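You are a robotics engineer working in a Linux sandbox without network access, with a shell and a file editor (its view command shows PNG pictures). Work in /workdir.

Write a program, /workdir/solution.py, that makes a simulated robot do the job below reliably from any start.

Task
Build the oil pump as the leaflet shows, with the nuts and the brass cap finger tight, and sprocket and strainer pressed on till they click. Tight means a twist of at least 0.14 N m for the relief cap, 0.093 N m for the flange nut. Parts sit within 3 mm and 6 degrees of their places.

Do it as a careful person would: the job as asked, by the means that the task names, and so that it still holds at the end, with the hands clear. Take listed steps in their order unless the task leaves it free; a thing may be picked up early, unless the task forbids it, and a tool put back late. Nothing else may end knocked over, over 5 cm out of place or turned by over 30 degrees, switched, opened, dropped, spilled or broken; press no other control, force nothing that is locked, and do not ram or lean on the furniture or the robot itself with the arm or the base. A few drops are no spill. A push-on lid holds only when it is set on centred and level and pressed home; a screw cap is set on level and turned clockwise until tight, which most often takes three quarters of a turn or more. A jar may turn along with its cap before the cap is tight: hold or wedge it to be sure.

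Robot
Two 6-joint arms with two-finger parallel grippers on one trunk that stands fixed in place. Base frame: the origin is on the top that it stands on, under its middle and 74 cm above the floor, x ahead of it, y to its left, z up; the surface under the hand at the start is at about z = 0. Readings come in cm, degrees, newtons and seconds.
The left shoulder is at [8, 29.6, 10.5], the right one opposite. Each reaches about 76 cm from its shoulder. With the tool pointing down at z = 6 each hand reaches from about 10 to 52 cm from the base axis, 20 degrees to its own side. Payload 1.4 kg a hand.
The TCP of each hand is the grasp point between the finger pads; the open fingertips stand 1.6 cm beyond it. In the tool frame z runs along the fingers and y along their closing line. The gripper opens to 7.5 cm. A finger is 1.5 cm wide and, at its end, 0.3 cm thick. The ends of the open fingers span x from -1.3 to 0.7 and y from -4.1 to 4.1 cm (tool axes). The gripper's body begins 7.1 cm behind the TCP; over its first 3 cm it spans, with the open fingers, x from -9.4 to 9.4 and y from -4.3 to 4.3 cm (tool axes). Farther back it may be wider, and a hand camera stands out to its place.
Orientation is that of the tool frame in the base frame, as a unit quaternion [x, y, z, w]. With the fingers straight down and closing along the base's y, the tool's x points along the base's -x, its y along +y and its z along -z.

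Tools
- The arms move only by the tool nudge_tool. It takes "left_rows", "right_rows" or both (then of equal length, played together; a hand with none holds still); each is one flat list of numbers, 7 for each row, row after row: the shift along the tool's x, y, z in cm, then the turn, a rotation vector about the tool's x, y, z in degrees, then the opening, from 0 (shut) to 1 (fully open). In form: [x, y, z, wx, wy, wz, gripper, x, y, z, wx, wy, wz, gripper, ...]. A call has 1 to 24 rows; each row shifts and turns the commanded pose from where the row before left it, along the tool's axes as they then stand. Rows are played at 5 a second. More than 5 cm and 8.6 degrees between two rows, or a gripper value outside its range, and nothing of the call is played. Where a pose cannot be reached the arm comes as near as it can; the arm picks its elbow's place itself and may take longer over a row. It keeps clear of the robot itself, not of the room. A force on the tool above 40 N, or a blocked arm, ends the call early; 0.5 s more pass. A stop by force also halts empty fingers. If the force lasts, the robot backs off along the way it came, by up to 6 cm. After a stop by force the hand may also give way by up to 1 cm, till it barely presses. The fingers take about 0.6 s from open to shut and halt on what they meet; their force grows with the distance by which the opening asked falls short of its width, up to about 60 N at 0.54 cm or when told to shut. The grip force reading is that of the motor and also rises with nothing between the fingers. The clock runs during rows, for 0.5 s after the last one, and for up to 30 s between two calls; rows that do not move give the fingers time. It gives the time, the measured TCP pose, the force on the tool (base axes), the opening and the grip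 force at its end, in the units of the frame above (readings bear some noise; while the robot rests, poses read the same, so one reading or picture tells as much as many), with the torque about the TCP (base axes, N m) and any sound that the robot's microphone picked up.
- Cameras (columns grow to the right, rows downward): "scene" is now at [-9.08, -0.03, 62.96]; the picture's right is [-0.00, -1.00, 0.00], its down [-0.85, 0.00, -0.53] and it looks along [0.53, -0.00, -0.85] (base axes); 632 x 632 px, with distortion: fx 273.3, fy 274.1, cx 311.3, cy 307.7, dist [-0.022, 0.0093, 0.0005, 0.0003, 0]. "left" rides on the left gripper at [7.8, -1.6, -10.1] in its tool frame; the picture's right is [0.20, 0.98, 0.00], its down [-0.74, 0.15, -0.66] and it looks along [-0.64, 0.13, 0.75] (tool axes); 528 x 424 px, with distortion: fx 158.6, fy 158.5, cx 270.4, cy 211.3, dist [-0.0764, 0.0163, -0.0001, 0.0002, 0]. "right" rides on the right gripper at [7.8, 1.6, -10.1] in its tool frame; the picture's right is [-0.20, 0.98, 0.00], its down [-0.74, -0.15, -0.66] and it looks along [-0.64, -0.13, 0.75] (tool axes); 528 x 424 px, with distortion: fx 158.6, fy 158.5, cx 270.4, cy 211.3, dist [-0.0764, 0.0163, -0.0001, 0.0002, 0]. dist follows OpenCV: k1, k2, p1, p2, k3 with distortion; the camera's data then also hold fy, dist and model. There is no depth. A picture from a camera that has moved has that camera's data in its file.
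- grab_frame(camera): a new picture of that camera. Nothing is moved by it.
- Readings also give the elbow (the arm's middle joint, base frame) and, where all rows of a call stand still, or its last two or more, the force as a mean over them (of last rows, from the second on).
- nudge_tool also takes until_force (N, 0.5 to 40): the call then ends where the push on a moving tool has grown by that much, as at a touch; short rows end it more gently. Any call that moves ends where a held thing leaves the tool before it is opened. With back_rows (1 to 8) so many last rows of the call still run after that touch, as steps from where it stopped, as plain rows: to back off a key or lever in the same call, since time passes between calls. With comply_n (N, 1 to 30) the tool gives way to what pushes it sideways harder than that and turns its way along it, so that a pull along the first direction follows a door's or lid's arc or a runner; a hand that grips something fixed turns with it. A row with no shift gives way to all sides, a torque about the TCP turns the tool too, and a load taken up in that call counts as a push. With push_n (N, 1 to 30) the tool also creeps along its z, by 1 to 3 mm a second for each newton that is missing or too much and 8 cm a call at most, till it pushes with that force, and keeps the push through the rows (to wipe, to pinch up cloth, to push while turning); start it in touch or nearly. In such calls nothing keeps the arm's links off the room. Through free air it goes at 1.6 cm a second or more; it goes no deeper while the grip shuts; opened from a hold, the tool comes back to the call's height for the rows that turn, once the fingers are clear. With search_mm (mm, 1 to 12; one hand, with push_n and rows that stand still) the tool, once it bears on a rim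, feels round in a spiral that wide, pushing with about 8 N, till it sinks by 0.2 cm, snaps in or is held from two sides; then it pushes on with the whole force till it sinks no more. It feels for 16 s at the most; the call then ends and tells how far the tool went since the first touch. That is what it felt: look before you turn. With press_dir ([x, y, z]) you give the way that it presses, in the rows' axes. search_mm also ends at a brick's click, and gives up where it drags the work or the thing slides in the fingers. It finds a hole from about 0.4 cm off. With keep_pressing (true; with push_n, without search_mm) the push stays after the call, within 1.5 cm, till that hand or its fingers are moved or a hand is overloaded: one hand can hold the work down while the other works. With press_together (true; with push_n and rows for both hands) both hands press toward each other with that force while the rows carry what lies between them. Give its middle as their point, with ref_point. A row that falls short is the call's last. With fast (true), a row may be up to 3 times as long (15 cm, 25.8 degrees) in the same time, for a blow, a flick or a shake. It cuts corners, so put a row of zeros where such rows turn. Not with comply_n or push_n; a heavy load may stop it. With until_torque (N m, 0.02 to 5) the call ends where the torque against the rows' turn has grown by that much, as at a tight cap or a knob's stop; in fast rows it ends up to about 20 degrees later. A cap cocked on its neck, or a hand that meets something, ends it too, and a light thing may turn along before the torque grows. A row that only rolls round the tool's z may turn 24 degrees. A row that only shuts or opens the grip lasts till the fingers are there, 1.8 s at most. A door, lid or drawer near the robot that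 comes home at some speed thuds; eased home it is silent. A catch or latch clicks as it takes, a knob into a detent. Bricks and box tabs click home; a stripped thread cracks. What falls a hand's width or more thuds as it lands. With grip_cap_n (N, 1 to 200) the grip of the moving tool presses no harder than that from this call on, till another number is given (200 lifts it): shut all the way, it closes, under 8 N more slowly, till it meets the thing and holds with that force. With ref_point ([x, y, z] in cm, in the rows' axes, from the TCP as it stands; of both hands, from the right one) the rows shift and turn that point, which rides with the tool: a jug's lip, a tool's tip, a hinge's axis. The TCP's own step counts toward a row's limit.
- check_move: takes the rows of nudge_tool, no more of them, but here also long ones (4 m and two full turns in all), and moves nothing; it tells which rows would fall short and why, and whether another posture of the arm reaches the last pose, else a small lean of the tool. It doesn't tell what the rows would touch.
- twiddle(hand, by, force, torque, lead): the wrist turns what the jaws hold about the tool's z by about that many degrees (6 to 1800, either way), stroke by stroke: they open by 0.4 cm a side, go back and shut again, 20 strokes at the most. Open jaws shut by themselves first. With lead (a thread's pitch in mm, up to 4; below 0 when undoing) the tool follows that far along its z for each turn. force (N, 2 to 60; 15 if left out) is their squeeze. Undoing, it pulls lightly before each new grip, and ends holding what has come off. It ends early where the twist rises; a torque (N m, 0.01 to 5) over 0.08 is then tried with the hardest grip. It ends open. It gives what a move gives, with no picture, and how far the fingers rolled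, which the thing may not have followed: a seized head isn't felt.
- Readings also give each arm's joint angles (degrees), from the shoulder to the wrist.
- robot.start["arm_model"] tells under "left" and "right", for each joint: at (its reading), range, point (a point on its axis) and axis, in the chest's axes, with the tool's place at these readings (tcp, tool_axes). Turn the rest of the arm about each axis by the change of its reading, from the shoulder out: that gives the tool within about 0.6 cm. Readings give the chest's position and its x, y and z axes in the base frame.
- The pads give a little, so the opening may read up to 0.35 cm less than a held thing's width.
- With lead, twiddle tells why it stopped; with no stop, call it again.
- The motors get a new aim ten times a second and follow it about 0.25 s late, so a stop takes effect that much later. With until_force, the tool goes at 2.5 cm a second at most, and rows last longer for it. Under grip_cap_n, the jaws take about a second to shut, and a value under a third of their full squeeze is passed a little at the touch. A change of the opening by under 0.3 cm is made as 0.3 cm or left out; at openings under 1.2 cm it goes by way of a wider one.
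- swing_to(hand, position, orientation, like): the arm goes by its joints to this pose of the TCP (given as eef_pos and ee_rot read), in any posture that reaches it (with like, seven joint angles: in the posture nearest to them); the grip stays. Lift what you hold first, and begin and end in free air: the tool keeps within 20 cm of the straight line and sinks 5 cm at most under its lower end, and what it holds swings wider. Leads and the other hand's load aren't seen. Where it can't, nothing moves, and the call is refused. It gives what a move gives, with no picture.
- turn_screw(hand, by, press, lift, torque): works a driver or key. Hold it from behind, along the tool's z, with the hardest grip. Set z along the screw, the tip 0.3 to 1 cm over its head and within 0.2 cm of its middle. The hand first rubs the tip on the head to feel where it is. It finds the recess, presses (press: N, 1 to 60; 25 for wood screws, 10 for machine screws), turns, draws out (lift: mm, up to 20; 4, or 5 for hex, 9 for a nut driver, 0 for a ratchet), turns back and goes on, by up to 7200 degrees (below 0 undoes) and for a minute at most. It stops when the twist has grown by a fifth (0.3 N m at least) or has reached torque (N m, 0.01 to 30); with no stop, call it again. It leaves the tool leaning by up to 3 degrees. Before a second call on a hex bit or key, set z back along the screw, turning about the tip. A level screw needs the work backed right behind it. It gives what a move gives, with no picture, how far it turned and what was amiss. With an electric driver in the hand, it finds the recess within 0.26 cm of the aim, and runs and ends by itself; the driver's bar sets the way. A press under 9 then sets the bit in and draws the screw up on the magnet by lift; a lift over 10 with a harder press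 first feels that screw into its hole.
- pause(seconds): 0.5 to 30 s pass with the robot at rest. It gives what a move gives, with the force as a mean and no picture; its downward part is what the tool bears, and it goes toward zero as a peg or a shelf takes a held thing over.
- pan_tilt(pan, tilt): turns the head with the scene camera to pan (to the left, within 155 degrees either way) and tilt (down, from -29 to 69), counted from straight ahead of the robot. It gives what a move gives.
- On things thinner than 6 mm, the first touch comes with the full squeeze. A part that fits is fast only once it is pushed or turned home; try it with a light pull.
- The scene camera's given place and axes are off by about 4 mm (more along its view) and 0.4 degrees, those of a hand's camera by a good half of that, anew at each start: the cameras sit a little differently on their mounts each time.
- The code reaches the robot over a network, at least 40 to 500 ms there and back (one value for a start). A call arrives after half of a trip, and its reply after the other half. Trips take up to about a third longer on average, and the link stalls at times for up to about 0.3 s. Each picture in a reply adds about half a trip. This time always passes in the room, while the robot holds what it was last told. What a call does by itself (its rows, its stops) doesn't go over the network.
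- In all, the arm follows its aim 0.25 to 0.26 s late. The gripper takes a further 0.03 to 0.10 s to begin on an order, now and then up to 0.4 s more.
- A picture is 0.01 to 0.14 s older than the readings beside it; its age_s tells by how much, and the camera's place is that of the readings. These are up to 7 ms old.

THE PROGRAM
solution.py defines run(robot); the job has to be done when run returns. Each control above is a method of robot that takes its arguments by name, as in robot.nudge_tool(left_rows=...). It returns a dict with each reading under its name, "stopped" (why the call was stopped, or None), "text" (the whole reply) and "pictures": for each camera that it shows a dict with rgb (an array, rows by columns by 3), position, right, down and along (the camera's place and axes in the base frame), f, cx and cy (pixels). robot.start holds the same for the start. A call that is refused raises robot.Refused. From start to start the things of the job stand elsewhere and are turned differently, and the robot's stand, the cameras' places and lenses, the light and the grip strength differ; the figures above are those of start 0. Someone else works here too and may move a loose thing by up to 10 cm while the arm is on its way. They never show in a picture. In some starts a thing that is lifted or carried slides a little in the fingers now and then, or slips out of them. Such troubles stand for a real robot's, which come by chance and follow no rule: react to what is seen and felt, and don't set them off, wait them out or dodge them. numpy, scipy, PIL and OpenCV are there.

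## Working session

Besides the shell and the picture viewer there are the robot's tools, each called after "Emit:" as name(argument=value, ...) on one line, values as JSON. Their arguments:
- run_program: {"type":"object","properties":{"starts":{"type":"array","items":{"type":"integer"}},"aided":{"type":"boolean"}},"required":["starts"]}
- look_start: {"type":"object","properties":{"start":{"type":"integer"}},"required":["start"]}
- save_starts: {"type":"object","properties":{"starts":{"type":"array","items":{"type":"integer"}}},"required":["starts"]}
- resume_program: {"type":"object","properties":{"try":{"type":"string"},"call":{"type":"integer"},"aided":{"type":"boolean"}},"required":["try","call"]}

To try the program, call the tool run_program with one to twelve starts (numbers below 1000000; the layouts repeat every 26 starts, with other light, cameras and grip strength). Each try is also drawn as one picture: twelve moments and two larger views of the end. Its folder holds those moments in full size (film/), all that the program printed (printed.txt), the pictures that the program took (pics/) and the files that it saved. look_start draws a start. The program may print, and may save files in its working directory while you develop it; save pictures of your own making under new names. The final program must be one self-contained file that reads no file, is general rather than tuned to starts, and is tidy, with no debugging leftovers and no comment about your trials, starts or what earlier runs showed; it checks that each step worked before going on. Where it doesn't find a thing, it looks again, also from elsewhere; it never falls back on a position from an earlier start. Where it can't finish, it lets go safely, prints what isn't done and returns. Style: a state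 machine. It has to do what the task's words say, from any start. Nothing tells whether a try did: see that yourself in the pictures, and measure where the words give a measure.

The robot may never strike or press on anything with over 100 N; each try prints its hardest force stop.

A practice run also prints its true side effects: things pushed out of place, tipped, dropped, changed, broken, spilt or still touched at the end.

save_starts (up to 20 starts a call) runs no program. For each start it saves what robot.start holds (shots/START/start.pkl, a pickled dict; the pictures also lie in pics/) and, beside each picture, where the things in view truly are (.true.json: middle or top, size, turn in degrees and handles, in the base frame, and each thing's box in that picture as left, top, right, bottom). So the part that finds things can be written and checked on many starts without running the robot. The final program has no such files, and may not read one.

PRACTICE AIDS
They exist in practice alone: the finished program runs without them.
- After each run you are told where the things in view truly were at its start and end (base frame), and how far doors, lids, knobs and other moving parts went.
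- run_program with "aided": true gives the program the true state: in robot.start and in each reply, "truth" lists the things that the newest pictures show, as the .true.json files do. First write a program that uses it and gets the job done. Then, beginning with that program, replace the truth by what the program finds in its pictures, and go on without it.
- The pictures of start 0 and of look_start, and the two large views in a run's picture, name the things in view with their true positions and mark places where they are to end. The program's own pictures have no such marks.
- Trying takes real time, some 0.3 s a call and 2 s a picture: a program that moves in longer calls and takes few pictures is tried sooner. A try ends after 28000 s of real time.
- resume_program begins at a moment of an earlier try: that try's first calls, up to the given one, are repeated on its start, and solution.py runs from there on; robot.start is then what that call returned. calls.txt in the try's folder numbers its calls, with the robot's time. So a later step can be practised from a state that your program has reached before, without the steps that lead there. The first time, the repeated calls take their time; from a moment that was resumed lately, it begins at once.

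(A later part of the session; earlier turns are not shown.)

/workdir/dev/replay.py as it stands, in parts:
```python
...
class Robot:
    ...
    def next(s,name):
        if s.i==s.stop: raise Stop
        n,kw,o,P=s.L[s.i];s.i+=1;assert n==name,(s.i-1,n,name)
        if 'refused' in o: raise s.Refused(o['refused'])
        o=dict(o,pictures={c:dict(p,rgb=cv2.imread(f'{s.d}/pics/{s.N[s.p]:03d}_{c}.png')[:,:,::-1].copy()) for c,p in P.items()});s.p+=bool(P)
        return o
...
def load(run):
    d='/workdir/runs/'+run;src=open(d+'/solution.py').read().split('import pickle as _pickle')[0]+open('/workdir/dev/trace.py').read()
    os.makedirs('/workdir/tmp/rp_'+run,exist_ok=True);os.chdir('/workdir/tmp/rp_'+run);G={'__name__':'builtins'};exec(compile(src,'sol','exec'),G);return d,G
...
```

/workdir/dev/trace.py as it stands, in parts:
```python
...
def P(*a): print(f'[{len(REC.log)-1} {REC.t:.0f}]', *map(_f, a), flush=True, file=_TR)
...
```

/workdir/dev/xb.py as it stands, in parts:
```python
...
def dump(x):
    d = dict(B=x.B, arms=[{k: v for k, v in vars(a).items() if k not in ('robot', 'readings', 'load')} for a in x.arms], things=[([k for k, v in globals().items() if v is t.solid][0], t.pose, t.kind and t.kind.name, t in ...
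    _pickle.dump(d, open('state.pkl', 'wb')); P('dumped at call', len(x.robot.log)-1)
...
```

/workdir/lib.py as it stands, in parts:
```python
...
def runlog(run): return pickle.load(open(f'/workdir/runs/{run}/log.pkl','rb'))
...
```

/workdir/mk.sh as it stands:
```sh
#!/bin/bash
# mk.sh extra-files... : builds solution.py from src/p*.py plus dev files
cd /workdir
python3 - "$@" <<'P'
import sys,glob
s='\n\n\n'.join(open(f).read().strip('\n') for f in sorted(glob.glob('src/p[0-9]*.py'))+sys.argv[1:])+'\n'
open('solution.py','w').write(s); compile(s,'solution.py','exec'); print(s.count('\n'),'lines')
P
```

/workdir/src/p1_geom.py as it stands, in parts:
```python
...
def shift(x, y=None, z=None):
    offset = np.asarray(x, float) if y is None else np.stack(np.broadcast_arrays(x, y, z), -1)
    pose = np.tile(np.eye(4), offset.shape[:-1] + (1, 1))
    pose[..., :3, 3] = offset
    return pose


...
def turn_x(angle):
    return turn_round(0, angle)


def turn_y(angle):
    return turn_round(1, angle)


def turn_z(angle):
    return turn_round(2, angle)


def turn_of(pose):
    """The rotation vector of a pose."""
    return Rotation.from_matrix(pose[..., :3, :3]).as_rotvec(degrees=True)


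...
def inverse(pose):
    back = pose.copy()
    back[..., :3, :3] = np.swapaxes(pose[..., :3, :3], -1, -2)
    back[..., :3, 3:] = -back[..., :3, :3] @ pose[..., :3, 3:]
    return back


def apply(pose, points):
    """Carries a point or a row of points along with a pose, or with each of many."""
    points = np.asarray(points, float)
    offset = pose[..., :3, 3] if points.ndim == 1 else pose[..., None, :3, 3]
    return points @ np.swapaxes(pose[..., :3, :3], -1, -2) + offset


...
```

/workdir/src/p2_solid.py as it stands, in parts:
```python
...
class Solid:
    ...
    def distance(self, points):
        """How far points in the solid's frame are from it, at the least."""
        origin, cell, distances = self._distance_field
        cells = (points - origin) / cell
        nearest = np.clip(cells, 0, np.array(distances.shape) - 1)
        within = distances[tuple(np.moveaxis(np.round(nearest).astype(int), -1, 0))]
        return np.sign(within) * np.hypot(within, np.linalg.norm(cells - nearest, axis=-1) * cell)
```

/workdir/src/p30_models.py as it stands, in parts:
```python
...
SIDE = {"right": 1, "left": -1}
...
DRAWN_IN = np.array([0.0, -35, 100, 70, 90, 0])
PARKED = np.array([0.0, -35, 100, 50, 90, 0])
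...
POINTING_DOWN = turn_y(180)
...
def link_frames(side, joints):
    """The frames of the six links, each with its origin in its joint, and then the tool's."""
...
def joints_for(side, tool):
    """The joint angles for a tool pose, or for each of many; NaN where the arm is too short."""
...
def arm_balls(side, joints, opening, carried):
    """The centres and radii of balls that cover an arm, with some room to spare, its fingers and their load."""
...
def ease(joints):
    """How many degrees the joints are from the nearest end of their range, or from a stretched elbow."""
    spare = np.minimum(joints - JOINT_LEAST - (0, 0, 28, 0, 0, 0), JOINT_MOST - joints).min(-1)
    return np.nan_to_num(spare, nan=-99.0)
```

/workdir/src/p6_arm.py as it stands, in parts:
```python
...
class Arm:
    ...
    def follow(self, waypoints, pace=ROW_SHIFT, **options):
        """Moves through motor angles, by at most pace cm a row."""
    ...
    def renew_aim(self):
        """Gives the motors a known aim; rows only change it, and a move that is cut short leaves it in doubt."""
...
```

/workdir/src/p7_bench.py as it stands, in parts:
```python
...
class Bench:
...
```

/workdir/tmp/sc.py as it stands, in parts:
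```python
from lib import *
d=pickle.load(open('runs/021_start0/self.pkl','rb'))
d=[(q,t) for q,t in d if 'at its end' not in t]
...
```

Emit:
run_program(starts=[78,79,81,82,89,91,92,95,99,100,101,102], aided=true)

```text
start 78: the program ran to its end; ended at 449 s after 201 calls; force stops 0; side effects: none; picture: runs/024_start78/film.png
truly, at the start (base frame, cm): long shaft gear middle [14.6, 24.0, 3.7], turned -78.0 degrees; short shaft gear middle [13.3, 7.3, 2.4], turned -135.0 degrees; pump cover middle [37.5, 17.2, 1.1], turned 117.0 degrees; relief piston middle [69.6, -10.8, 2.1], turned -21.0 degrees; relief spring middle [55.5, 1.4, 1.3], turned 81.0 degrees; flange nut middle [58.2, -31.9, 0.6], turned -19.0 degrees; flange nut middle [51.7, 4.5, 0.6], turned -164.0 degrees; flange nut middle [30.1, -27.9, 0.6], turned 170.0 degrees; relief cap middle [39.0, -36.0, 1.5], turned 34.0 degrees; drive sprocket middle [23.9, -20.0, 0.7], turned -66.0 degrees; oil strainer middle [30.6, -14.5, 1.6], turned -6.0 degrees; leaflet middle [61.4, 18.6, 13.3], turned -45.0 degrees
truly, at the end (base frame, cm): long shaft gear middle [14.6, 24.0, 3.7], turned -78.0 degrees; short shaft gear middle [13.3, 7.3, 2.4], turned -135.0 degrees; pump cover middle [37.5, 17.2, 1.1], turned 117.0 degrees; relief piston middle [69.6, -10.8, 2.1], turned -21.0 degrees; relief spring middle [55.5, 1.4, 1.3], turned 81.0 degrees; flange nut middle [58.2, -31.9, 0.6], turned -19.0 degrees; flange nut middle [51.7, 4.5, 0.6], turned -164.0 degrees; flange nut middle [30.1, -27.9, 0.6], turned 170.0 degrees; relief cap middle [39.0, -36.0, 1.5], turned 34.0 degrees; drive sprocket middle [23.9, -20.0, 0.7], turned -66.0 degrees; oil strainer middle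 [30.6, -14.5, 1.6], turned -6.0 degrees; leaflet middle [61.4, 18.6, 13.3], turned -45.0 degrees; white grease can middle [18.4, 63.6, 9.7], turned -44.0 degrees
Setback in TAKE: the right arm: a move fell short
Setback in TAKE: the right arm: a move fell short
Setback in TAKE: the right arm: a move fell short
Setback in TAKE: the right arm: a move fell short
Setback in TAKE: the right arm: a move fell short
Setback in TAKE: the right arm: a move fell short
Setback in TAKE: the right arm: a move fell short
Setback in TAKE: the right arm: a move fell short
Setback in TAKE: the right arm: a move fell short
Setback in TAKE: the right arm: a move fell short
Not done: long shaft gear, short shaft gear, pump cover, flange nut, flange nut, flange nut, relief piston, relief spring, relief cap, drive sprocket, oil strainer

start 79: the program ran to its end; ended at 1743 s after 1292 calls; force stops 0; side effects: none; picture: runs/024_start79/film.png
truly, at the start (base frame, cm): long shaft gear middle [44.3, 28.4, 3.7], turned 141.0 degrees; short shaft gear middle [43.7, 39.7, 2.4], turned -168.0 degrees; pump cover middle [31.3, 22.6, 1.1], turned 113.0 degrees; relief piston middle [30.6, 10.3, 2.1], turned 84.0 degrees; relief spring middle [43.4, 1.3, 1.3], turned -78.0 degrees; flange nut middle [28.1, -21.4, 0.6], turned 66.0 degrees; flange nut middle [30.8, -0.9, 0.6], turned 85.0 degrees; flange nut middle [44.4, -4.9, 0.6], turned 163.0 degrees; relief cap middle [34.3, -17.4, 1.5], turned 73.0 degrees; drive sprocket middle [65.4, 39.5, 0.7], turned -50.0 degrees; oil strainer middle [60.5, 9.9, 1.6], turned -29.0 degrees; engine oil bottle middle [30.4, -51.6, 10.2], turned -134.0 degrees; leaflet middle [62.9, -12.3, 13.3], turned -128.0 degrees
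truly, at the end (base frame, cm): long shaft gear middle [49.9, 15.9, 4.9], turned 123.0 degrees; short shaft gear middle [47.6, 13.7, 3.6], turned 165.0 degrees; pump cover middle [49.4, 15.5, 5.9], turned -135.0 degrees; flange nut middle [44.6, 15.6, 6.2], turned 75.0 degrees; flange nut middle [49.6, 10.7, 6.2], turned 100.0 degrees; flange nut middle [52.5, 18.5, 6.2], turned 171.0 degrees; relief cap middle [43.7, 9.8, 6.3], turned 150.0 degrees; drive sprocket middle [49.9, 15.9, 7.8], turned -69.0 degrees; oil strainer middle [54.7, 12.3, 7.0], turned 70.0 degrees; engine oil bottle middle [30.4, -51.6, 10.2], turned -134.0 degrees
Setback in TAKE: the pump cover is no longer where it was seen
Setback in SET_IN: the flange nut does not go in
The pump is built.

start 81: the program ran to its end; ended at 1000 s after 601 calls; force stops 0; side effects: none; picture: runs/024_start81/film.png
truly, at the start (base frame, cm): long shaft gear middle [49.3, 2.9, 3.7], turned -45.0 degrees; short shaft gear middle [27.2, 40.6, 2.4], turned -40.0 degrees; pump cover middle [26.3, 14.6, 1.1], turned 173.0 degrees; relief piston middle [17.2, 7.4, 2.1], turned -85.0 degrees; relief spring middle [43.9, 1.8, 1.3], turned 49.0 degrees; flange nut middle [52.4, -37.7, 0.6], turned 74.0 degrees; flange nut middle [48.5, -3.6, 0.6], turned 26.0 degrees; flange nut middle [2.6, -16.7, 0.6], turned 14.0 degrees; relief cap middle [32.5, -16.2, 1.5], turned 160.0 degrees; drive sprocket middle [12.9, 19.8, 0.7], turned -69.0 degrees; oil strainer middle [24.9, -8.4, 2.0], turned 20.0 degrees; leaflet middle [64.0, -1.2, 13.3], turned -89.0 degrees; engine oil bottle middle [68.0, -60.0, 10.2], turned -89.0 degrees; white grease can middle [68.0, 62.0, 9.7], turned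 -89.0 degrees; white grease can cap middle [68.0, 62.0, 18.7], turned -89.0 degrees
truly, at the end (base frame, cm): long shaft gear middle [34.0, 1.6, 4.9], turned -51.0 degrees; pump cover middle [34.0, 1.0, 5.9], turned -90.0 degrees; relief piston middle [17.2, 7.4, 2.1], turned -85.0 degrees; flange nut middle [37.5, -2.4, 6.2], turned 91.0 degrees; flange nut middle [34.0, 5.2, 6.2], turned 48.0 degrees; flange nut middle [2.6, -16.7, 0.6], turned 14.0 degrees; relief cap middle [32.5, -16.2, 1.5], turned 160.0 degrees; drive sprocket middle [12.9, 19.8, 0.7], turned -69.0 degrees; oil strainer middle [24.9, -8.4, 2.0], turned 20.0 degrees
Setback in TAKE: the right arm: a move fell short
Setback in TAKE: the left arm: a move fell short
Setback in TAKE: the right arm: a move fell short
Setback in TAKE: the right arm: a move fell short
Setback in TAKE: the right arm: a move fell short
Setback in TAKE: the left arm: a move fell short
Setback in TAKE: the right arm: a move fell short
Setback in TAKE: the left arm: a move fell short
Setback in TAKE: the left arm: a move fell short
Setback in TAKE: the left arm: a move fell short
Not done: flange nut, relief piston, relief spring, relief cap, drive sprocket, oil strainer

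start 82: the program ran to its end; ended at 1154 s after 832 calls; force stops 0; side effects: none; picture: runs/024_start82/film.png
truly, at the start (base frame, cm): long shaft gear middle [49.5, 51.1, 3.7], turned 104.0 degrees; short shaft gear middle [19.5, 37.4, 2.4], turned 118.0 degrees; pump cover middle [32.2, 61.7, 1.1], turned -41.0 degrees; relief piston middle [32.4, 1.5, 2.1], turned 100.0 degrees; relief spring middle [29.0, 9.2, 1.3], turned 85.0 degrees; flange nut middle [22.5, 29.4, 0.6], turned -74.0 degrees; flange nut middle [56.7, 24.9, 0.6], turned -127.0 degrees; flange nut middle [50.7, 14.3, 0.6], turned 132.0 degrees; relief cap middle [17.8, 9.5, 1.5], turned 90.0 degrees; drive sprocket middle [41.6, 49.1, 0.8], turned -122.0 degrees; oil strainer middle [53.1, 39.9, 1.6], turned -26.0 degrees; engine oil bottle middle [73.0, -25.0, 10.2], turned -89.0 degrees
truly, at the end (base frame, cm): long shaft gear middle [39.0, 36.6, 4.9], turned 88.0 degrees; pump cover middle [39.0, 36.1, 5.9], turned -90.0 degrees; flange nut middle [42.5, 32.6, 6.2], turned -119.0 degrees; flange nut middle [39.0, 40.2, 6.2], turned -100.0 degrees; flange nut middle [35.5, 32.6, 6.2], turned 106.0 degrees; relief cap middle [39.0, 27.8, 6.3], turned 103.0 degrees; drive sprocket middle [39.0, 36.6, 7.8], turned -139.0 degrees; oil strainer middle [45.0, 37.4, 7.0], turned -142.0 degrees
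The pump is built.

start 89: the program ran to its end; ended at 1885 s after 1243 calls; force stops 0; side effects: op sprocket is still touched; picture: runs/024_start89/film.png
truly, at the start (base frame, cm): long shaft gear middle [38.3, 41.8, 3.7], turned 145.0 degrees; short shaft gear middle [26.3, 51.1, 2.4], turned -134.0 degrees; pump cover middle [7.6, 52.8, 1.1], turned -110.0 degrees; relief piston middle [20.0, 17.7, 2.1], turned -122.0 degrees; relief spring middle [23.8, 16.6, 1.3], turned -111.0 degrees; flange nut middle [38.7, 34.9, 0.6], turned -51.0 degrees; flange nut middle [7.2, 14.1, 0.6], turned -167.0 degrees; flange nut middle [42.7, 23.0, 0.6], turned -110.0 degrees; relief cap middle [33.5, 24.5, 1.5], turned -145.0 degrees; drive sprocket middle [37.1, 55.4, 0.7], turned 45.0 degrees; oil strainer middle [6.4, 76.4, 1.6], turned 116.0 degrees; engine oil bottle middle [58.0, -20.0, 10.2], turned -89.0 degrees; leaflet middle [53.3, 48.4, 13.3], turned -88.0 degrees
truly, at the end (base frame, cm): long shaft gear middle [24.0, 41.6, 4.9], turned 175.0 degrees; short shaft gear middle [24.0, 38.4, 3.6], turned -151.0 degrees; pump cover middle [24.0, 41.0, 5.9], turned -90.0 degrees; flange nut middle [27.5, 37.6, 6.2], turned 1.0 degrees; flange nut middle [20.5, 37.6, 6.2], turned -103.0 degrees; relief cap middle [24.0, 32.8, 6.3], turned -135.0 degrees; drive sprocket middle [24.0, 41.6, 7.8], turned 46.0 degrees; oil strainer middle [30.0, 42.4, 7.1], turned -71.0 degrees; leaflet middle [53.3, 48.4, 13.3], turned -88.0 degrees; engine oil bottle middle [58.0, -20.0, 10.2], turned -89.0 degrees
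Setback in TAKE: the pump cover is no longer where it was seen
Setback in CHECK: the relief piston has come off its seat
Setback in INSPECT: there is no relief piston to be gripped where it was seen
Setback in PRESS: the left arm: a move fell short
Setback in LET_GO: the left arm: a move fell short
Setback in RECOVER: the left arm: a move fell short
Setback in RECOVER: the left arm: a move fell short
Setback in RECOVER: the left arm: a move fell short
Setback in RECOVER: the left arm: a move fell short
Setback in RECOVER: the left arm: a move fell short
Setback in RECOVER: the left arm: a move fell short
Setback in RECOVER: the left arm: a move fell short
Setback in RECOVER: the left arm: a move fell short
Setback in RECOVER: the left arm: a move fell short
Setback in RECOVER: the left arm: a move fell short
Setback in RECOVER: the left arm: a move fell short
Setback in RECOVER: the left arm: a move fell short
Setback in RECOVER: the left arm: a move fell short
Setback in RECOVER: the left arm: a move fell short
Setback in RECOVER: the left arm: a move fell short
Setback in RECOVER: the left arm: a move fell short
Not done: oil strainer

start 91: the program ran to its end; ended at 1445 s after 715 calls; force stops 0; side effects: none; picture: runs/024_start91/film.png
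truly, at the start (base frame, cm): long shaft gear middle [24.5, 80.4, 3.7], turned 78.0 degrees; pump cover middle [10.9, 49.8, 1.1], turned 39.0 degrees; relief piston middle [4.7, 16.4, 2.1], turned 151.0 degrees; relief spring middle [16.2, 13.7, 1.3], turned 177.0 degrees; flange nut middle [17.9, 29.1, 0.6], turned 14.0 degrees; flange nut middle [26.2, 14.2, 0.6], turned 108.0 degrees; flange nut middle [24.9, 6.0, 0.6], turned 101.0 degrees; relief cap middle [20.1, 0.5, 1.5], turned -42.0 degrees; drive sprocket middle [21.9, 69.6, 0.7], turned -104.0 degrees; oil strainer middle [9.2, 64.2, 1.6], turned 35.0 degrees; leaflet middle [49.8, 50.4, 13.3], turned -77.0 degrees; engine oil bottle middle [63.0, -20.0, 10.2], turned -89.0 degrees
truly, at the end (base frame, cm): long shaft gear middle [29.0, 41.6, 4.9], turned 35.0 degrees; pump cover middle [29.0, 41.0, 5.9], turned -91.0 degrees; relief piston middle [4.7, 16.4, 2.1], turned 151.0 degrees; relief spring middle [16.2, 13.7, 1.3], turned 177.0 degrees; flange nut middle [31.0, 0.3, 0.6], turned 60.0 degrees; flange nut middle [32.5, 37.6, 6.2], turned 122.0 degrees; flange nut middle [29.0, 45.2, 6.2], turned 155.0 degrees; relief cap middle [20.1, 0.5, 1.5], turned -42.0 degrees; leaflet middle [49.8, 50.4, 13.3], turned -77.0 degrees; engine oil bottle middle [63.0, -20.0, 10.2], turned -89.0 degrees
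Setback in INSPECT: there is no flange nut to be gripped where it was seen
Setback in INSPECT: there is no flange nut to be gripped where it was seen
Setback in SLIDE: the right arm: a move fell short
Setback in SLIDE: the right arm: a move fell short
Setback in SLIDE: the right arm: a move fell short
Setback in SLIDE: the right arm: a move fell short
Setback in SET_DOWN: the right arm: stopped in row 10 (right hand): the held thing left the tool; the commanded pose is now the measured one
Setback in INSPECT: there is no flange nut to be gripped where it was seen
Not done: flange nut, relief piston, relief spring, relief cap, drive sprocket, oil strainer

start 92: the program ran to its end; ended at 1795 s after 1316 calls; force stops 0; side effects: none; picture: runs/024_start92/film.png
truly, at the start (base frame, cm): long shaft gear middle [26.2, 78.3, 3.7], turned 175.0 degrees; short shaft gear middle [44.8, 32.8, 2.4], turned 126.0 degrees; pump cover middle [18.3, 50.3, 1.1], turned 134.0 degrees; relief piston middle [43.4, 21.7, 2.1], turned -14.0 degrees; relief spring middle [34.0, 12.7, 1.3], turned -164.0 degrees; flange nut middle [31.8, 3.8, 0.6], turned 57.0 degrees; flange nut middle [54.0, 2.5, 0.6], turned 4.0 degrees; flange nut middle [46.3, -3.3, 0.6], turned 30.0 degrees; relief cap middle [26.2, 18.4, 1.5], turned 18.0 degrees; drive sprocket middle [44.3, 62.8, 0.7], turned -106.0 degrees; oil strainer middle [14.3, 21.4, 1.6], turned 174.0 degrees; leaflet middle [63.4, 30.0, 13.3], turned -83.0 degrees; engine oil bottle middle [68.0, -25.0, 10.2], turned -89.0 degrees
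truly, at the end (base frame, cm): long shaft gear middle [34.0, 36.6, 4.9], turned 127.0 degrees; pump cover middle [33.9, 36.0, 5.9], turned -90.0 degrees; flange nut middle [37.5, 32.6, 6.2], turned 108.0 degrees; flange nut middle [34.0, 40.2, 6.2], turned 66.0 degrees; flange nut middle [30.5, 32.6, 6.2], turned 48.0 degrees; relief cap middle [34.0, 27.8, 6.3], turned 44.0 degrees; drive sprocket middle [34.0, 36.6, 7.8], turned -130.0 degrees; oil strainer middle [40.0, 37.4, 7.0], turned 116.0 degrees; leaflet middle [63.4, 30.0, 13.3], turned -83.0 degrees; engine oil bottle middle [68.0, -25.0, 10.2], turned -89.0 degrees
Setback in SET_IN: the flange nut does not go in
Setback in SET_IN: the flange nut does not go in
Setback in TAKE: the right arm: a move fell short
Setback in TAKE: the right arm: a move fell short
Setback in TAKE: the right arm: a move fell short
The pump is built.

start 95: the program ran to its end; ended at 1660 s after 1256 calls; force stops 1, the hardest at 40 N; side effects: none; picture: runs/024_start95/film.png
truly, at the start (base frame, cm): long shaft gear middle [49.7, 7.5, 3.7], turned 45.0 degrees; short shaft gear middle [59.2, 37.6, 2.4], turned -110.0 degrees; pump cover middle [18.8, 8.9, 1.1], turned 125.0 degrees; relief piston middle [52.5, -35.9, 2.1], turned -74.0 degrees; relief spring middle [27.5, -11.3, 1.3], turned 155.0 degrees; flange nut middle [22.0, -4.8, 0.6], turned 52.0 degrees; flange nut middle [32.3, -10.3, 0.6], turned 176.0 degrees; flange nut middle [52.2, -15.9, 0.6], turned -15.0 degrees; relief cap middle [36.9, -29.6, 1.5], turned 107.0 degrees; drive sprocket middle [33.0, 30.2, 0.7], turned 140.0 degrees; oil strainer middle [48.2, 33.3, 1.6], turned 149.0 degrees; leaflet middle [68.7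, 0.4, 13.3], turned -91.0 degrees; engine oil bottle middle [73.0, -55.0, 10.2], turned -89.0 degrees
truly, at the end (base frame, cm): long shaft gear middle [39.0, 6.6, 4.9], turned 35.0 degrees; pump cover middle [39.0, 6.0, 5.9], turned -90.0 degrees; flange nut middle [35.5, 2.6, 6.2], turned 60.0 degrees; flange nut middle [42.5, 2.6, 6.2], turned -146.0 degrees; flange nut middle [39.0, 10.2, 6.2], turned 63.0 degrees; relief cap middle [39.0, -2.2, 6.3], turned 150.0 degrees; drive sprocket middle [39.0, 6.6, 7.8], turned 100.0 degrees; oil strainer middle [45.0, 7.4, 7.0], turned -99.0 degrees
Setback in INSPECT: there is no short shaft gear to be gripped where it was seen
Setback in TAKE: the right arm: stopped in row 1 (right hand): the force on the tool passed its limit at 40 N (the readings are from after the stop); the commanded pose is now the measured one
Setback in SET_IN: the relief spring does not go in
The pump is built.

start 99: the program ran to its end; ended at 1729 s after 1108 calls; force stops 0; side effects: none; picture: runs/024_start99/film.png
truly, at the start (base frame, cm): long shaft gear middle [48.5, 55.5, 3.7], turned 130.0 degrees; short shaft gear middle [29.6, 76.1, 2.4], turned 109.0 degrees; pump cover middle [22.6, 49.9, 1.1], turned -147.0 degrees; relief piston middle [45.1, 6.0, 2.1], turned 69.0 degrees; relief spring middle [49.4, 35.3, 1.3], turned 179.0 degrees; flange nut middle [49.2, 16.6, 0.6], turned -105.0 degrees; flange nut middle [26.9, 5.6, 0.6], turned 74.0 degrees; flange nut middle [15.1, 10.9, 0.6], turned 77.0 degrees; relief cap middle [22.1, 1.7, 1.5], turned 153.0 degrees; drive sprocket middle [18.9, 73.9, 0.7], turned -173.0 degrees; oil strainer middle [15.3, 24.0, 1.6], turned -178.0 degrees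; leaflet middle [63.8, 27.6, 13.3], turned -88.0 degrees; engine oil bottle middle [68.0, -25.0, 10.2], turned -89.0 degrees
truly, at the end (base frame, cm): long shaft gear middle [34.0, 36.6, 4.9], turned 123.0 degrees; pump cover middle [34.0, 36.1, 5.9], turned -91.0 degrees; flange nut middle [30.5, 32.6, 6.2], turned -70.0 degrees; flange nut middle [34.0, 40.2, 6.2], turned 126.0 degrees; flange nut middle [37.5, 32.6, 6.2], turned 167.0 degrees; relief cap middle [34.0, 27.8, 6.3], turned -144.0 degrees; drive sprocket middle [34.0, 36.6, 7.8], turned 136.0 degrees; oil strainer middle [40.0, 37.4, 7.0], turned -115.0 degrees; leaflet middle [63.8, 27.6, 13.3], turned -88.0 degrees; engine oil bottle middle [68.0, -25.0, 10.2], turned -89.0 degrees
The pump is built.

start 100: the program ran to its end; ended at 1287 s after 914 calls; force stops 0; side effects: none; picture: runs/024_start100/film.png
truly, at the start (base frame, cm): long shaft gear middle [59.1, 48.3, 3.7], turned -147.0 degrees; short shaft gear middle [48.7, 32.4, 2.4], turned -118.0 degrees; pump cover middle [32.7, 42.2, 1.1], turned -16.0 degrees; relief piston middle [29.5, 19.7, 2.1], turned 130.0 degrees; relief spring middle [35.1, -1.5, 1.3], turned -169.0 degrees; flange nut middle [24.1, 21.6, 0.6], turned -145.0 degrees; flange nut middle [13.5, -13.8, 0.6], turned 79.0 degrees; flange nut middle [15.1, 3.3, 0.6], turned 45.0 degrees; relief cap middle [23.1, -4.4, 1.5], turned -117.0 degrees; drive sprocket middle [52.2, 43.7, 0.7], turned -108.0 degrees; oil strainer middle [60.3, 11.9, 1.6], turned -123.0 degrees; engine oil bottle middle [23.3, -51.6, 10.2], turned -134.0 degrees; leaflet middle [63.0, -7.5, 13.3], turned -138.0 degrees
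truly, at the end (base frame, cm): pump cover middle [42.4, 15.6, 5.9], turned -135.0 degrees; flange nut middle [45.4, 18.5, 6.2], turned 135.0 degrees; flange nut middle [42.5, 10.7, 6.2], turned 136.0 degrees; flange nut middle [37.5, 15.6, 6.2], turned 74.0 degrees; relief cap middle [36.6, 9.8, 6.3], turned -90.0 degrees; drive sprocket middle [42.8, 16.0, 7.8], turned -150.0 degrees; oil strainer middle [47.7, 12.3, 7.0], turned 176.0 degrees; engine oil bottle middle [23.3, -51.6, 10.2], turned -134.0 degrees
Setback in TAKE: the pump cover is no longer where it was seen
Setback in SET_IN: the left arm: stopped in row 4 (left hand): the held thing left the tool; the commanded pose is now the measured one
The pump is built.

start 101: the program ran to its end; ended at 1354 s after 962 calls; force stops 0; side effects: none; picture: runs/024_start101/film.png
truly, at the start (base frame, cm): long shaft gear middle [45.9, 21.2, 3.7], turned -156.0 degrees; short shaft gear middle [22.7, -11.3, 2.4], turned 73.0 degrees; pump cover middle [26.9, 32.1, 1.1], turned -123.0 degrees; relief piston middle [44.3, -52.6, 2.1], turned -174.0 degrees; relief spring middle [48.7, -30.1, 1.3], turned -9.0 degrees; flange nut middle [18.4, -33.6, 0.6], turned 3.0 degrees; flange nut middle [40.7, -32.3, 0.6], turned 155.0 degrees; flange nut middle [26.5, -43.0, 0.6], turned 158.0 degrees; relief cap middle [51.5, -17.3, 1.5], turned -132.0 degrees; drive sprocket middle [26.6, 2.1, 0.7], turned -176.0 degrees; oil strainer middle [23.6, -22.3, 1.6], turned 65.0 degrees; white grease can middle [73.0, 47.0, 9.7], turned -89.0 degrees; white grease can cap middle [73.0, 47.0, 18.7], turned -89.0 degrees
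truly, at the end (base frame, cm): short shaft gear middle [39.0, -16.6, 3.6], turned 31.0 degrees; pump cover middle [39.0, -14.0, 5.9], turned -90.0 degrees; relief piston middle [39.0, -22.2, 4.7], turned -129.0 degrees; flange nut middle [35.5, -17.4, 6.2], turned 139.0 degrees; flange nut middle [39.0, -9.8, 6.2], turned -175.0 degrees; flange nut middle [42.5, -17.4, 6.2], turned -177.0 degrees; relief cap middle [39.0, -22.2, 6.3], turned -149.0 degrees; drive sprocket middle [39.0, -13.4, 7.8], turned 165.0 degrees; oil strainer middle [45.0, -12.6, 7.0], turned -140.0 degrees; leaflet middle [67.1, -15.9, 13.3], turned -96.0 degrees
Setback in TAKE: the pump cover is no longer where it was seen
Setback in INSPECT: there is no pump cover to be gripped where it was seen
The pump is built.

start 102: the program ran to its end; ended at 1482 s after 1192 calls; force stops 0; side effects: none; picture: runs/024_start102/film.png
truly, at the start (base frame, cm): long shaft gear middle [11.5, 16.6, 3.7], turned 174.0 degrees; short shaft gear middle [42.2, 0.4, 2.4], turned -40.0 degrees; pump cover middle [20.1, -2.6, 1.1], turned 92.0 degrees; relief piston middle [66.9, -18.6, 2.1], turned 13.0 degrees; relief spring middle [31.1, -29.3, 1.3], turned -72.0 degrees; flange nut middle [65.0, -32.8, 0.6], turned 27.0 degrees; flange nut middle [43.9, -30.3, 0.6], turned 55.0 degrees; flange nut middle [67.0, -39.6, 0.6], turned 55.0 degrees; relief cap middle [53.6, -23.1, 1.5], turned -150.0 degrees; drive sprocket middle [29.8, -13.8, 0.7], turned 116.0 degrees; oil strainer middle [45.0, 17.7, 1.6], turned 18.0 degrees; white grease can middle [25.5, 56.6, 9.7], turned -44.0 degrees; white grease can cap middle [25.5, 56.6, 18.7], turned -44.0 degrees; leaflet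 middle [71.5, -0.7, 13.3], turned -38.0 degrees
truly, at the end (base frame, cm): long shaft gear middle [44.1, -10.2, 4.9], turned 113.0 degrees; pump cover middle [44.5, -10.6, 5.9], turned -46.0 degrees; flange nut middle [49.4, -10.5, 6.2], turned 25.0 degrees; flange nut middle [41.6, -7.6, 6.2], turned 81.0 degrees; flange nut middle [44.5, -15.5, 6.2], turned 61.0 degrees; relief cap middle [50.3, -16.4, 6.3], turned -149.0 degrees; drive sprocket middle [44.1, -10.2, 7.8], turned 110.0 degrees; oil strainer middle [47.8, -5.4, 7.0], turned 121.0 degrees; white grease can middle [25.5, 56.6, 9.7], turned -44.0 degrees
The pump is built.
```

```bash
cd /workdir && for s in 78 81 89 91 92; do echo "== $s"; W=230 ./tr 024_start$s 0 3000 | grep -E "SHORT|REFUSED" | head -8; done
```

```text
== 78
98 SHORT right row 5 (row 5: the arm would meet the other arm; short by .4 cm and 0 degrees) [82.3,30.6,0,77.8,30.8,93.2,4.8]
107 SHORT right row 3 (row 3: the arm would meet the other arm; short by .6 cm and 0 degrees) [81.9,30.7,0,78.2,30.2,92.6,4.6]
116 SHORT right row 8 (row 8: the arm would meet the other arm; short by .4 cm and 0 degrees) [82.2,30.6,0,78.3,30.2,92.7,5]
125 SHORT right row 9 (row 9: the arm would meet the other arm; short by 1.2 cm and 0 degrees) [84.8,31.2,0,77.1,33.5,103.2,19.1]
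137 SHORT right row 5 (row 5: the arm would meet the other arm; short by 1.1 cm and 0 degrees) [84.7,31.5,0,76.6,33.7,103.4,19.2]
149 SHORT right row 8 (row 8: the arm would meet the other arm; short by .3 cm and 0 degrees) [82.4,30.6,0,77.7,30.8,93.2,5.3]
161 SHORT right row 14 (row 14: the arm would meet the other arm; short by 1.3 cm and 0 degrees) [84.5,32,0,73.1,37.2,102.5,18.7]
173 SHORT right row 8 (row 8: the arm would meet the other arm; short by .5 cm and 0 degrees) [82,30.8,0,78.3,30,92.5,4.7]
== 81
489 SHORT right row 13 (row 13: the arm would meet the robots body; short by 1.8 cm and 2 degrees) [130.2,-25.3,0,136.1,69.4,96.3,-60]
500 SHORT left row 6 (row 6: the arm would meet the robots body; short by 1.8 cm and 3 degrees) [81.2,26.6,0,89.8,40.4,47.8,-66.3]
510 SHORT right row 5 (row 5: the arm would meet the robots body; short by 2 cm and 0 degrees) [76.9,-18.9,0,134.8,67.8,83.2,58.3]
519 SHORT right row 11 (row 11: the arm would meet the robots body; short by 1.5 cm and 2 degrees) [119.4,-27,0,136.3,67.7,89.7,-55.6]
532 SHORT right row 22 (row 22: the arm would meet the robots body; short by 2.3 cm and 3 degrees) [78.7,-22.4,0,133.9,69.3,83.4,51.4]
544 SHORT left row 5 (row 5: the arm would meet the robots body; short by 1.6 cm and 5 degrees) [81.4,25.3,0,92.6,37.2,47.5,-66.7]
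561 SHORT right row 2 (row 2: the arm would meet the robots body; short by .6 cm and 0 degrees) [80.2,-18.2,0,142.8,59.5,83.7,51.1]
573 SHORT left row 5 (row 5: the arm would meet the robots body; short by 2.3 cm and 0 degrees) [81,33.1,0,78,58.3,45.6,-79.6]
== 89
1192 SHORT left row 3 (row 3: the arm would meet the robots body; short by .5 cm and 1 degrees) [-24,-35.1,0,144.6,23.6,95.5,.6]
1195 SHORT left row 1 (row 1: the arm would meet the robots body; short by .9 cm and 0 degrees) [-24.2,-34.1,0,146.5,26.5,95,.3]
1198 SHORT left row 1 (row 1: the arm would meet the robots body; short by .9 cm and 0 degrees) [-24.1,-34.1,0,146.5,26.8,95,.3]
1201 SHORT left row 1 (row 1: the arm would meet the robots body; short by .9 cm and 0 degrees) [-24,-33.4,0,146.3,27.2,95.3,.5]
1204 SHORT left row 1 (row 1: the arm would meet the robots body; short by .9 cm and 0 degrees) [-24,-33.4,0,146.3,27.2,95.3,.5]
1207 SHORT left row 1 (row 1: the arm would meet the robots body; short by .8 cm and 0 degrees) [-24,-33.4,0,146.3,27.2,95.3,.5]
1210 SHORT left row 1 (row 1: the arm would meet the robots body; short by .9 cm and 0 degrees) [-24,-33.4,0,146.3,27.2,95.3,.5]
1213 SHORT left row 1 (row 1: the arm would meet the robots body; short by .9 cm and 0 degrees) [-24,-33.4,0,146.3,27.2,95.3,.5]
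== 91
515 SHORT right row 2 (row 2: the arm would meet the other arm; short by .3 cm and 0 degrees) [73.4,39.6,0,95.7,-13,85.6,85.4]
528 SHORT right row 9 (row 9: the arm would meet the robots body; short by .6 cm and 1 degrees) [73.8,40.2,0,97.4,-14.7,85.3,85.1]
555 SHORT right row 8 (row 8: the arm would meet the robots body; short by .4 cm and 1 degrees) [73.6,39.7,0,98.1,-14.9,85.6,85]
582 SHORT right row 11 (row 11: the arm would meet the robots body; short by .4 cm and 1 degrees) [73.8,38.6,0,91.2,3.2,86,84.1]
== 92
1200 SHORT right row 1 (row 1: the arm would meet the other arm; short by .3 cm and 1 degrees) [75.7,42.4,0,74.3,24.1,74.9,1.9]
1214 SHORT right row 1 (row 1: the arm would meet the other arm; short by .5 cm and 0 degrees) [76.2,41.1,0,75.8,24.4,75,1.2]
1228 SHORT right row 1 (row 1: the arm would meet the other arm; short by .4 cm and 0 degrees) [76.2,41.6,0,75.2,24.8,75,.9]
```

```bash
cd /workdir && cat dev/x_self.py dev/selfc.py | head -90; ls runs/021_start0; head -c 1500 runs/021_start0/printed.txt
```

```text
import pickle,time
def run(robot):
    rd=dict(robot.start);a=Arm(robot,rd,'left');rng=np.random.default_rng(int(abs(rd['left_eef_pos'][1])*1000));out=[]
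    a.follow([np.r_[-20.,0,100,45,90,0]]);T0=link_frames(a.side,a.aim)[6];t0=time.time()
    while len(out)<2500 and time.time()-t0<150:
        q=np.r_[-20,rng.uniform((-60,105,-50,30,-118),(35,175,88,150,118))];c,r=arm_balls(a.side,q,3,np.zeros((0,4)))
        d=(np.linalg.norm(c-arm_root(a.side)-(0,0,3),axis=1)-r)[13:].min()
        if (c[:,2]-r).min()<0 or not 4<d<15: continue
        S=inverse(T0)@link_frames(a.side,q)[6]
        try: o=robot.check_move(left_rows=[*S[:3,3],*turn_of(S),.4])
        except robot.Refused as e: print(e);continue
        out.append((q,o['text']))
    pickle.dump(out,open('self.pkl','wb'))
import sys; sys.path.insert(0,'/workdir')
from lib import *
def gaps(side,q):
    c,r=arm_balls(side,q,7.5,np.zeros((0,4)));F=link_frames(side,q)
    cam=apply(F[6],camera_mount(side)[:3,3]);loc=apply(inverse(F[0]),cam);up=apply(inverse(F[1]),cam)
    return loc.round(1),up.round(1),(ARM_FOOT.distance(c[13:]-arm_root(side)*(1,1,0))-r[13:]).min().round(1)
ok=[]
for d in sorted(glob.glob('runs/01[5-8]*')):
    L=pickle.load(open(d+'/log.pkl','rb'))
    for i,(name,kw,o,P) in enumerate(L):
        if name!='nudge_tool': continue
        h='left' if 'left_rows' in kw else 'right';q=np.delete(o[h+'_joint angles'],2)
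        if "robot's" in o['text'] or 'other arm' in o['text']: print(h,q,*gaps(SIDE[h],q))
        else: ok.append((length(gaps(SIDE[h],q)[0]),h,q))
for l,h,q in sorted(ok,key=lambda e:e[0])[:40:5]: print('ok',round(l,1),h,q,*gaps(SIDE[h],q))
calls.txt
film
film.png
pics
printed.txt
self.pkl
solution.py
```

```bash
cd /workdir && python3 - <<'E'
from lib import *
import re
D=pickle.load(open('runs/021_start0/self.pkl','rb'));print(len(D))
C=Counter(re.sub(r'-?\d+\.?\d*','#',t) for q,t in D)
for t,n in C.most_common(8): print(n,t[:600])
print(next(t for q,t in D if 'body' in t))
E
```

```text
1450
1260 every row is in reach
120 left hand would fall short: row # (row #: the arm would meet the robot's body; short by # cm and # degrees; no clear posture reaches the last pose from here; it does with the tool turned by [#, #, #] degrees about the base axes)
54 left hand would fall short: row # (row #: the arm would meet the robot's body; short by # cm and # degrees; no clear posture reaches the last pose from here)
11 left hand would fall short: row # (row #: joint # at its end (# is at the shoulder); short by # cm and # degrees; another posture of the arm reaches the last pose)
3 left hand would fall short: row # (row #: joint # at its end (# is at the shoulder); short by # cm and # degrees; no clear posture reaches the last pose from here)
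1 left hand would fall short: row # (row #: joint # at its end (# is at the shoulder); short by # cm and # degrees; no clear posture reaches the last pose from here; it does with the tool turned by [#, #, #] degrees about the base axes)
1 left hand would fall short: row # (row #: the arm would meet the robot's body; short by # cm and # degrees; another posture of the arm reaches the last pose)
left hand would fall short: row 1 (row 1: the arm would meet the robot's body; short by 4.1 cm and 9.0 degrees; no clear posture reaches the last pose from here; it does with the tool turned by [-15.0, -3.0, 0.0] degrees about the base axes)
```

View /workdir/runs/024_start81/film.png

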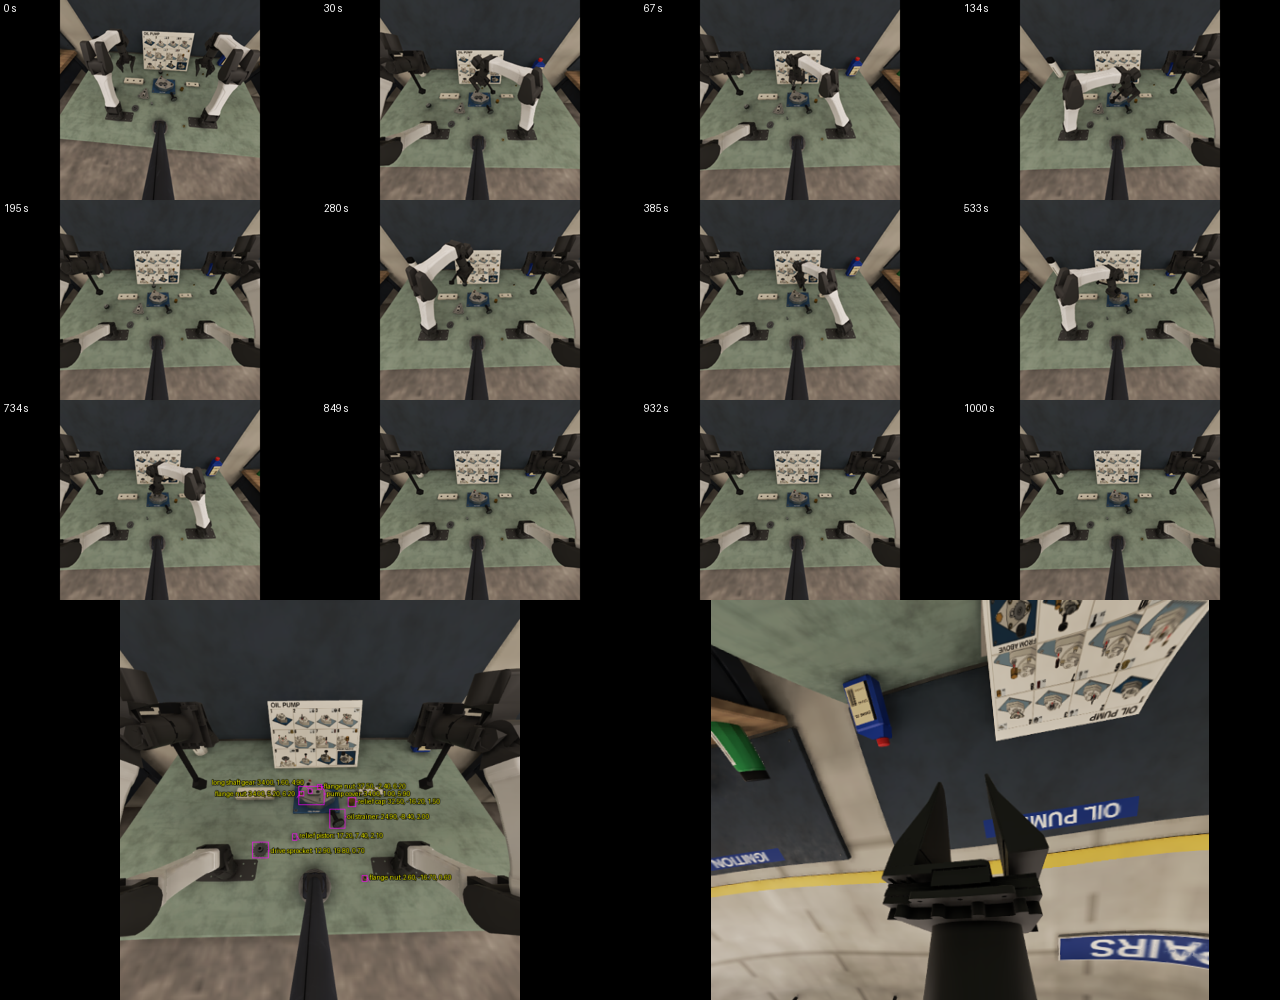

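```bash
cd /workdir && python3 - <<'E'
from lib import *
L=runlog('024_start89')
for i in range(1184,1204):
    n,k,o,p=L[i]
    if 'left_eef_pos' in o:
        R=np.reshape(k.get('left_rows',np.zeros(7)),(-1,7));print(i,n[:5],len(R),R[:,:6].sum(0).round(1),round(R[-1,6]*7.5,1),o['left_eef_pos'],o['left_contact_force'],np.delete(o['left_joint angles'],2),o['left_grip_width'],'SHORT'*('out of' in o['text']),o.get('heard',''))
print(L[1192][2]['text'][:700])
E
./tr 024_start89 1150 1196 'bearings|inhand' | head -40
```

```text
1184 nudge 1 [ 0.3 -0.   0.3 -0.   0.   0. ] 0.0 [29.73, 42.45, 10.61] [-0.3, 0.4, 3.7] [-24.6 -34.1 142.7  24.7  94.9  -0.2] 4.63  
1185 nudge 1 [ 0.3 -0.   0.3 -0.   0.   0. ] 0.0 [29.71, 42.46, 10.59] [-1.7, -0.8, 6.5] [-24.6 -34.4 143.   24.4  94.9  -0.3] 4.63  
1186 nudge 1 [ 0.3 -0.   0.3 -0.   0.   0. ] 0.0 [29.73, 42.55, 10.55] [-3.2, -2.5, 10.1] [-24.9 -34.9 143.8  23.3  94.9  -0.3] 4.63  
1188 nudge 4 [ 2.2 -0.  -0.6  0.3  5.1  0.4] 0.0 [29.71, 42.5, 10.52] [1.1, -0.1, 5.6] [-24.7 -35.  143.8  23.4  94.9  -0.2] 4.63  
1189 nudge 4 [ 1.9 -0.1  0.1  0.2  4.1  0.1] 0.0 [29.7, 42.36, 10.44] [-0.7, 0.8, 8.8] [-24.3 -35.1 144.   23.4  95.1   0.1] 4.63  
1190 nudge 4 [ 2.  -0.2  0.1  0.3  4.   0.2] 0.0 [29.58, 42.24, 10.12] [0.8, 0.8, 10.9] [-24.2 -35.1 144.4  23.5  95.2   0.3] 4.63  
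1191 nudge 1 [ 0.2 -0.1  0.1 -0.1  0.3 -0.1] 0.0 [29.54, 42.29, 10.08] [-0.4, -0.8, 12.1] [-24.2 -35.1 144.5  23.4  95.5   0.5] 4.63  
1192 nudge 4 [ 1.9 -0.   0.2 -0.   3.9  0. ] 0.0 [29.49, 42.19, 10.03] [0.0, 1.5, 11.6] [-24.  -35.1 144.6  23.6  95.5   0.6] 4.63 SHORT 
1193 nudge 1 [ 0.  0. -0.  0.  0.  0.] 0.0 [29.49, 42.2, 10.04] [0.6, 0.9, 12.6] [-24.1 -35.1 144.6  23.6  95.5   0.6] 4.63  
1194 nudge 1 [ 0.  0. -0.  0.  0.  0.] 5.4 [27.84, 41.38, 7.66] [2.6, 1.5, 4.4] [-24.2 -34.1 146.5  26.4  95.    0.3] 5.41  
1195 nudge 4 [-0.1  0.  -3.5  0.   0.  -0. ] 5.4 [27.83, 41.38, 7.65] [2.5, 1.4, 4.2] [-24.2 -34.1 146.5  26.5  95.    0.3] 5.41 SHORT 
1196 nudge 1 [ 0. -0.  0.  0.  0.  0.] 5.4 [27.83, 41.38, 7.65] [1.5, 0.9, 5.0] [-24.2 -34.1 146.5  26.5  95.    0.3] 5.41  
1197 nudge 1 [ 0. -0.  0.  0.  0.  0.] 6.4 [27.76, 41.3, 7.59] [2.8, 2.3, 3.5] [-24.1 -34.1 146.5  26.8  95.    0.3] 6.42  
1198 nudge 4 [-0.1  0.  -3.5  0.   0.  -0. ] 6.4 [27.76, 41.3, 7.58] [1.5, 1.8, 4.4] [-24.1 -34.1 146.5  26.8  95.    0.3] 6.42 SHORT 
1199 nudge 1 [0. 0. 0. 0. 0. 0.] 6.4 [27.76, 41.3, 7.58] [2.3, 1.7, 4.2] [-24.1 -34.1 146.5  26.8  95.    0.3] 6.42  
1200 nudge 1 [0. 0. 0. 0. 0. 0.] 7.4 [27.66, 41.29, 7.34] [1.9, 1.9, 3.4] [-24.  -33.4 146.3  27.2  95.3   0.5] 7.41  
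1201 nudge 4 [-0.1  0.  -3.5  0.   0.  -0. ] 7.4 [27.66, 41.29, 7.34] [2.5, 1.7, 3.3] [-24.  -33.4 146.3  27.2  95.3   0.5] 7.41 SHORT 
1202 nudge 1 [ 0. -0.  0.  0.  0.  0.] 7.4 [27.65, 41.29, 7.34] [0.8, 1.7, 3.5] [-24.  -33.4 146.3  27.2  95.3   0.5] 7.41  
1203 nudge 1 [ 0. -0.  0.  0.  0.  0.] 7.5 [27.65, 41.29, 7.34] [1.5, 1.8, 2.2] [-24.  -33.4 146.3  27.2  95.3   0.5] 7.41  
t: 1838.6
left_eef_pos: [29.49, 42.19, 10.03]
left_ee_rot: [-0.215, 0.891, 0.124, 0.381]
left_contact_force: [0.0, 1.5, 11.6]
left_ft_torque: [0.04, 0.01, -0.03]
left_grip_width: 4.63
left_gripper_force: 55.6
left_joint angles: [-24.0, -35.1, 0.0, 144.6, 23.6, 95.5, 0.6]
left_elbow: [-5.98, 24.6, 32.1]
left hand out of reach, approached as far as the arm can: row 3 (row 3: the arm would meet the robot's body; short by 0.5 cm and 1.0 degrees)
right_eef_pos: [32.83, -29.69, 34.0]
right_ee_rot: [-0.004, 0.841, 0.0, 0.541]
right_contact_force: [-0.2, -0.9, -0.4]
right_ft_torque: [0.03, 0.0, -0.02]
right_grip_width: 1.77
right_gripper_force: 0.0
right_joint angles: [1.2, -34.5, 0.0, 99.7, 49.3, 9
1150 bear 14 7.17 [.8,3,13.8,-.03]
1151 HEARD snap
1151 bear 17 7.06 [.8,1.6,14.5,0]
1152 bear 2 7.14 [.6,.7,3.2,0]
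1152 == LET_GO sprocket
1155 == CHECK sprocket
1156 seated [.43,.43,.43,.43] (311,7.1,[-0,-.03,-.05,.08,-.09,-.04]) (T,[24,41.6,7.8],40,0)
1160 inspect [7,76] left [(strainer,[6.81,76.29,1.48],76,.59)]
1160 grasp left lean 45 w 4.8 6.6 merit -1.29 q [-108,24,110,24,65,100] [-25,-33,142,26,95,-0] to [30.26,42.16,3.3]
1160 == TAKE strainer
1169 took [.67,.68,.68,.68,.58] 4.63 slip [-0,-0,-.04]
1169 == SET_IN strainer
1186 lowered [.01,.03,.36] -> [.31,.16,-1.44,.82,-1.73,-.04] [-3.2,-2.5,10.1,.02]
1187 height 3.4 3.31 (T,[30,42.4,7.1],-73,0)
1187 == PRESS strainer
1188 bear 5 3.28 [1.1,-.1,5.6,-.02]
1189 bear 8 3.21 [-.7,.8,8.8,-.03]
1190 bear 11 2.89 [.8,.8,10.9,.02]
1191 bear 11 2.85 [-.4,-.8,12.1,.05]
1192 SHORT left row 3 (row 3: the arm would meet the robots body; short by .5 cm and 1 degrees) [-24,-35.1,0,144.6,23.6,95.5,.6]
1192 !!  the left arm: a move fell short [push:1971,bear_down:1283,follow:1219,_play:1242]
1192 == LET_GO strainer
1195 SHORT left row 1 (row 1: the arm would meet the robots body; short by .9 cm and 0 degrees) [-24.2,-34.1,0,146.5,26.5,95,.3]
1195 !!  the left arm: a move fell short [let_go:1992,draw_back:1999,_mv:2416,move:1266,follow:1219,_play:1242]
```

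```bash
cd /workdir && cat > dev/x_self2.py <<'E'
import pickle,time
def run(robot):
    rd=dict(robot.start);arms=[Arm(robot,rd,n) for n in SIDE];a=arms[0];b=Bench(arms);seed=int(abs(rd['left_eef_pos'][1])*1000);rng=np.random.default_rng(seed);out=[]
    for x in arms: x.follow([np.r_[x.aim[0],DRAWN_IN[1:]],PARKED])
    for box,q0,w in ((((-8,-26,1.3),(22,6,9)),[70,-10,110,60,90,0],2.5),(((-2,6,1.3),(28,40,9)),[60,10,85,60,90,0],2.5)):
        a.opening=w;a.follow([np.array(q0,float)]);a.renew_aim();T0=link_frames(a.side,a.aim)[6];t0=time.time()
        while time.time()-t0<330:
            n=400;P=rng.uniform(*box,(n,3));P[:,2]=1.3+(P[:,2]-1.3)**2/7.7
            T=shift(P)@turn_z(np.degrees(np.arctan2(P[:,1]+30,P[:,0]-6)))@turn_y(-rng.uniform(-35,60,n))@turn_x(rng.normal(0,20,n))@POINTING_DOWN@turn_z(rng.uniform(-118,118,n))
            q=joints_for(1,T);q=q[ease(q)>2];c,r=arm_balls(1,q,w,np.zeros((0,4)));q=q[(c[...,2]-r).min(1)>-.4]
            lifted=link_frames(1,q)[6];c,r=arm_balls(1,q,w,np.zeros((0,4)))
            g=np.min([(t.solid.distance(apply(inverse(t.pose),c[:,4:].reshape(-1,3))).reshape(len(q),-1)-r[4:]).min(1) for t in b.feet+b.fixed+b.bounds],0)
            for x in q[(g>-1.5)&(g<4.5)][:40]:
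                S=inverse(T0)@link_frames(a.side,x)[6]
                try: o=robot.check_move(right_rows=[*S[:3,3],*turn_of(S),w/7.5])
                except robot.Refused as e: print(e);continue
                out.append((x,w,o['text']))
    pickle.dump(out,open('self.pkl','wb'));print(len(out))
E
./mk.sh dev/x_self2.py
```

```text
2362 lines
```

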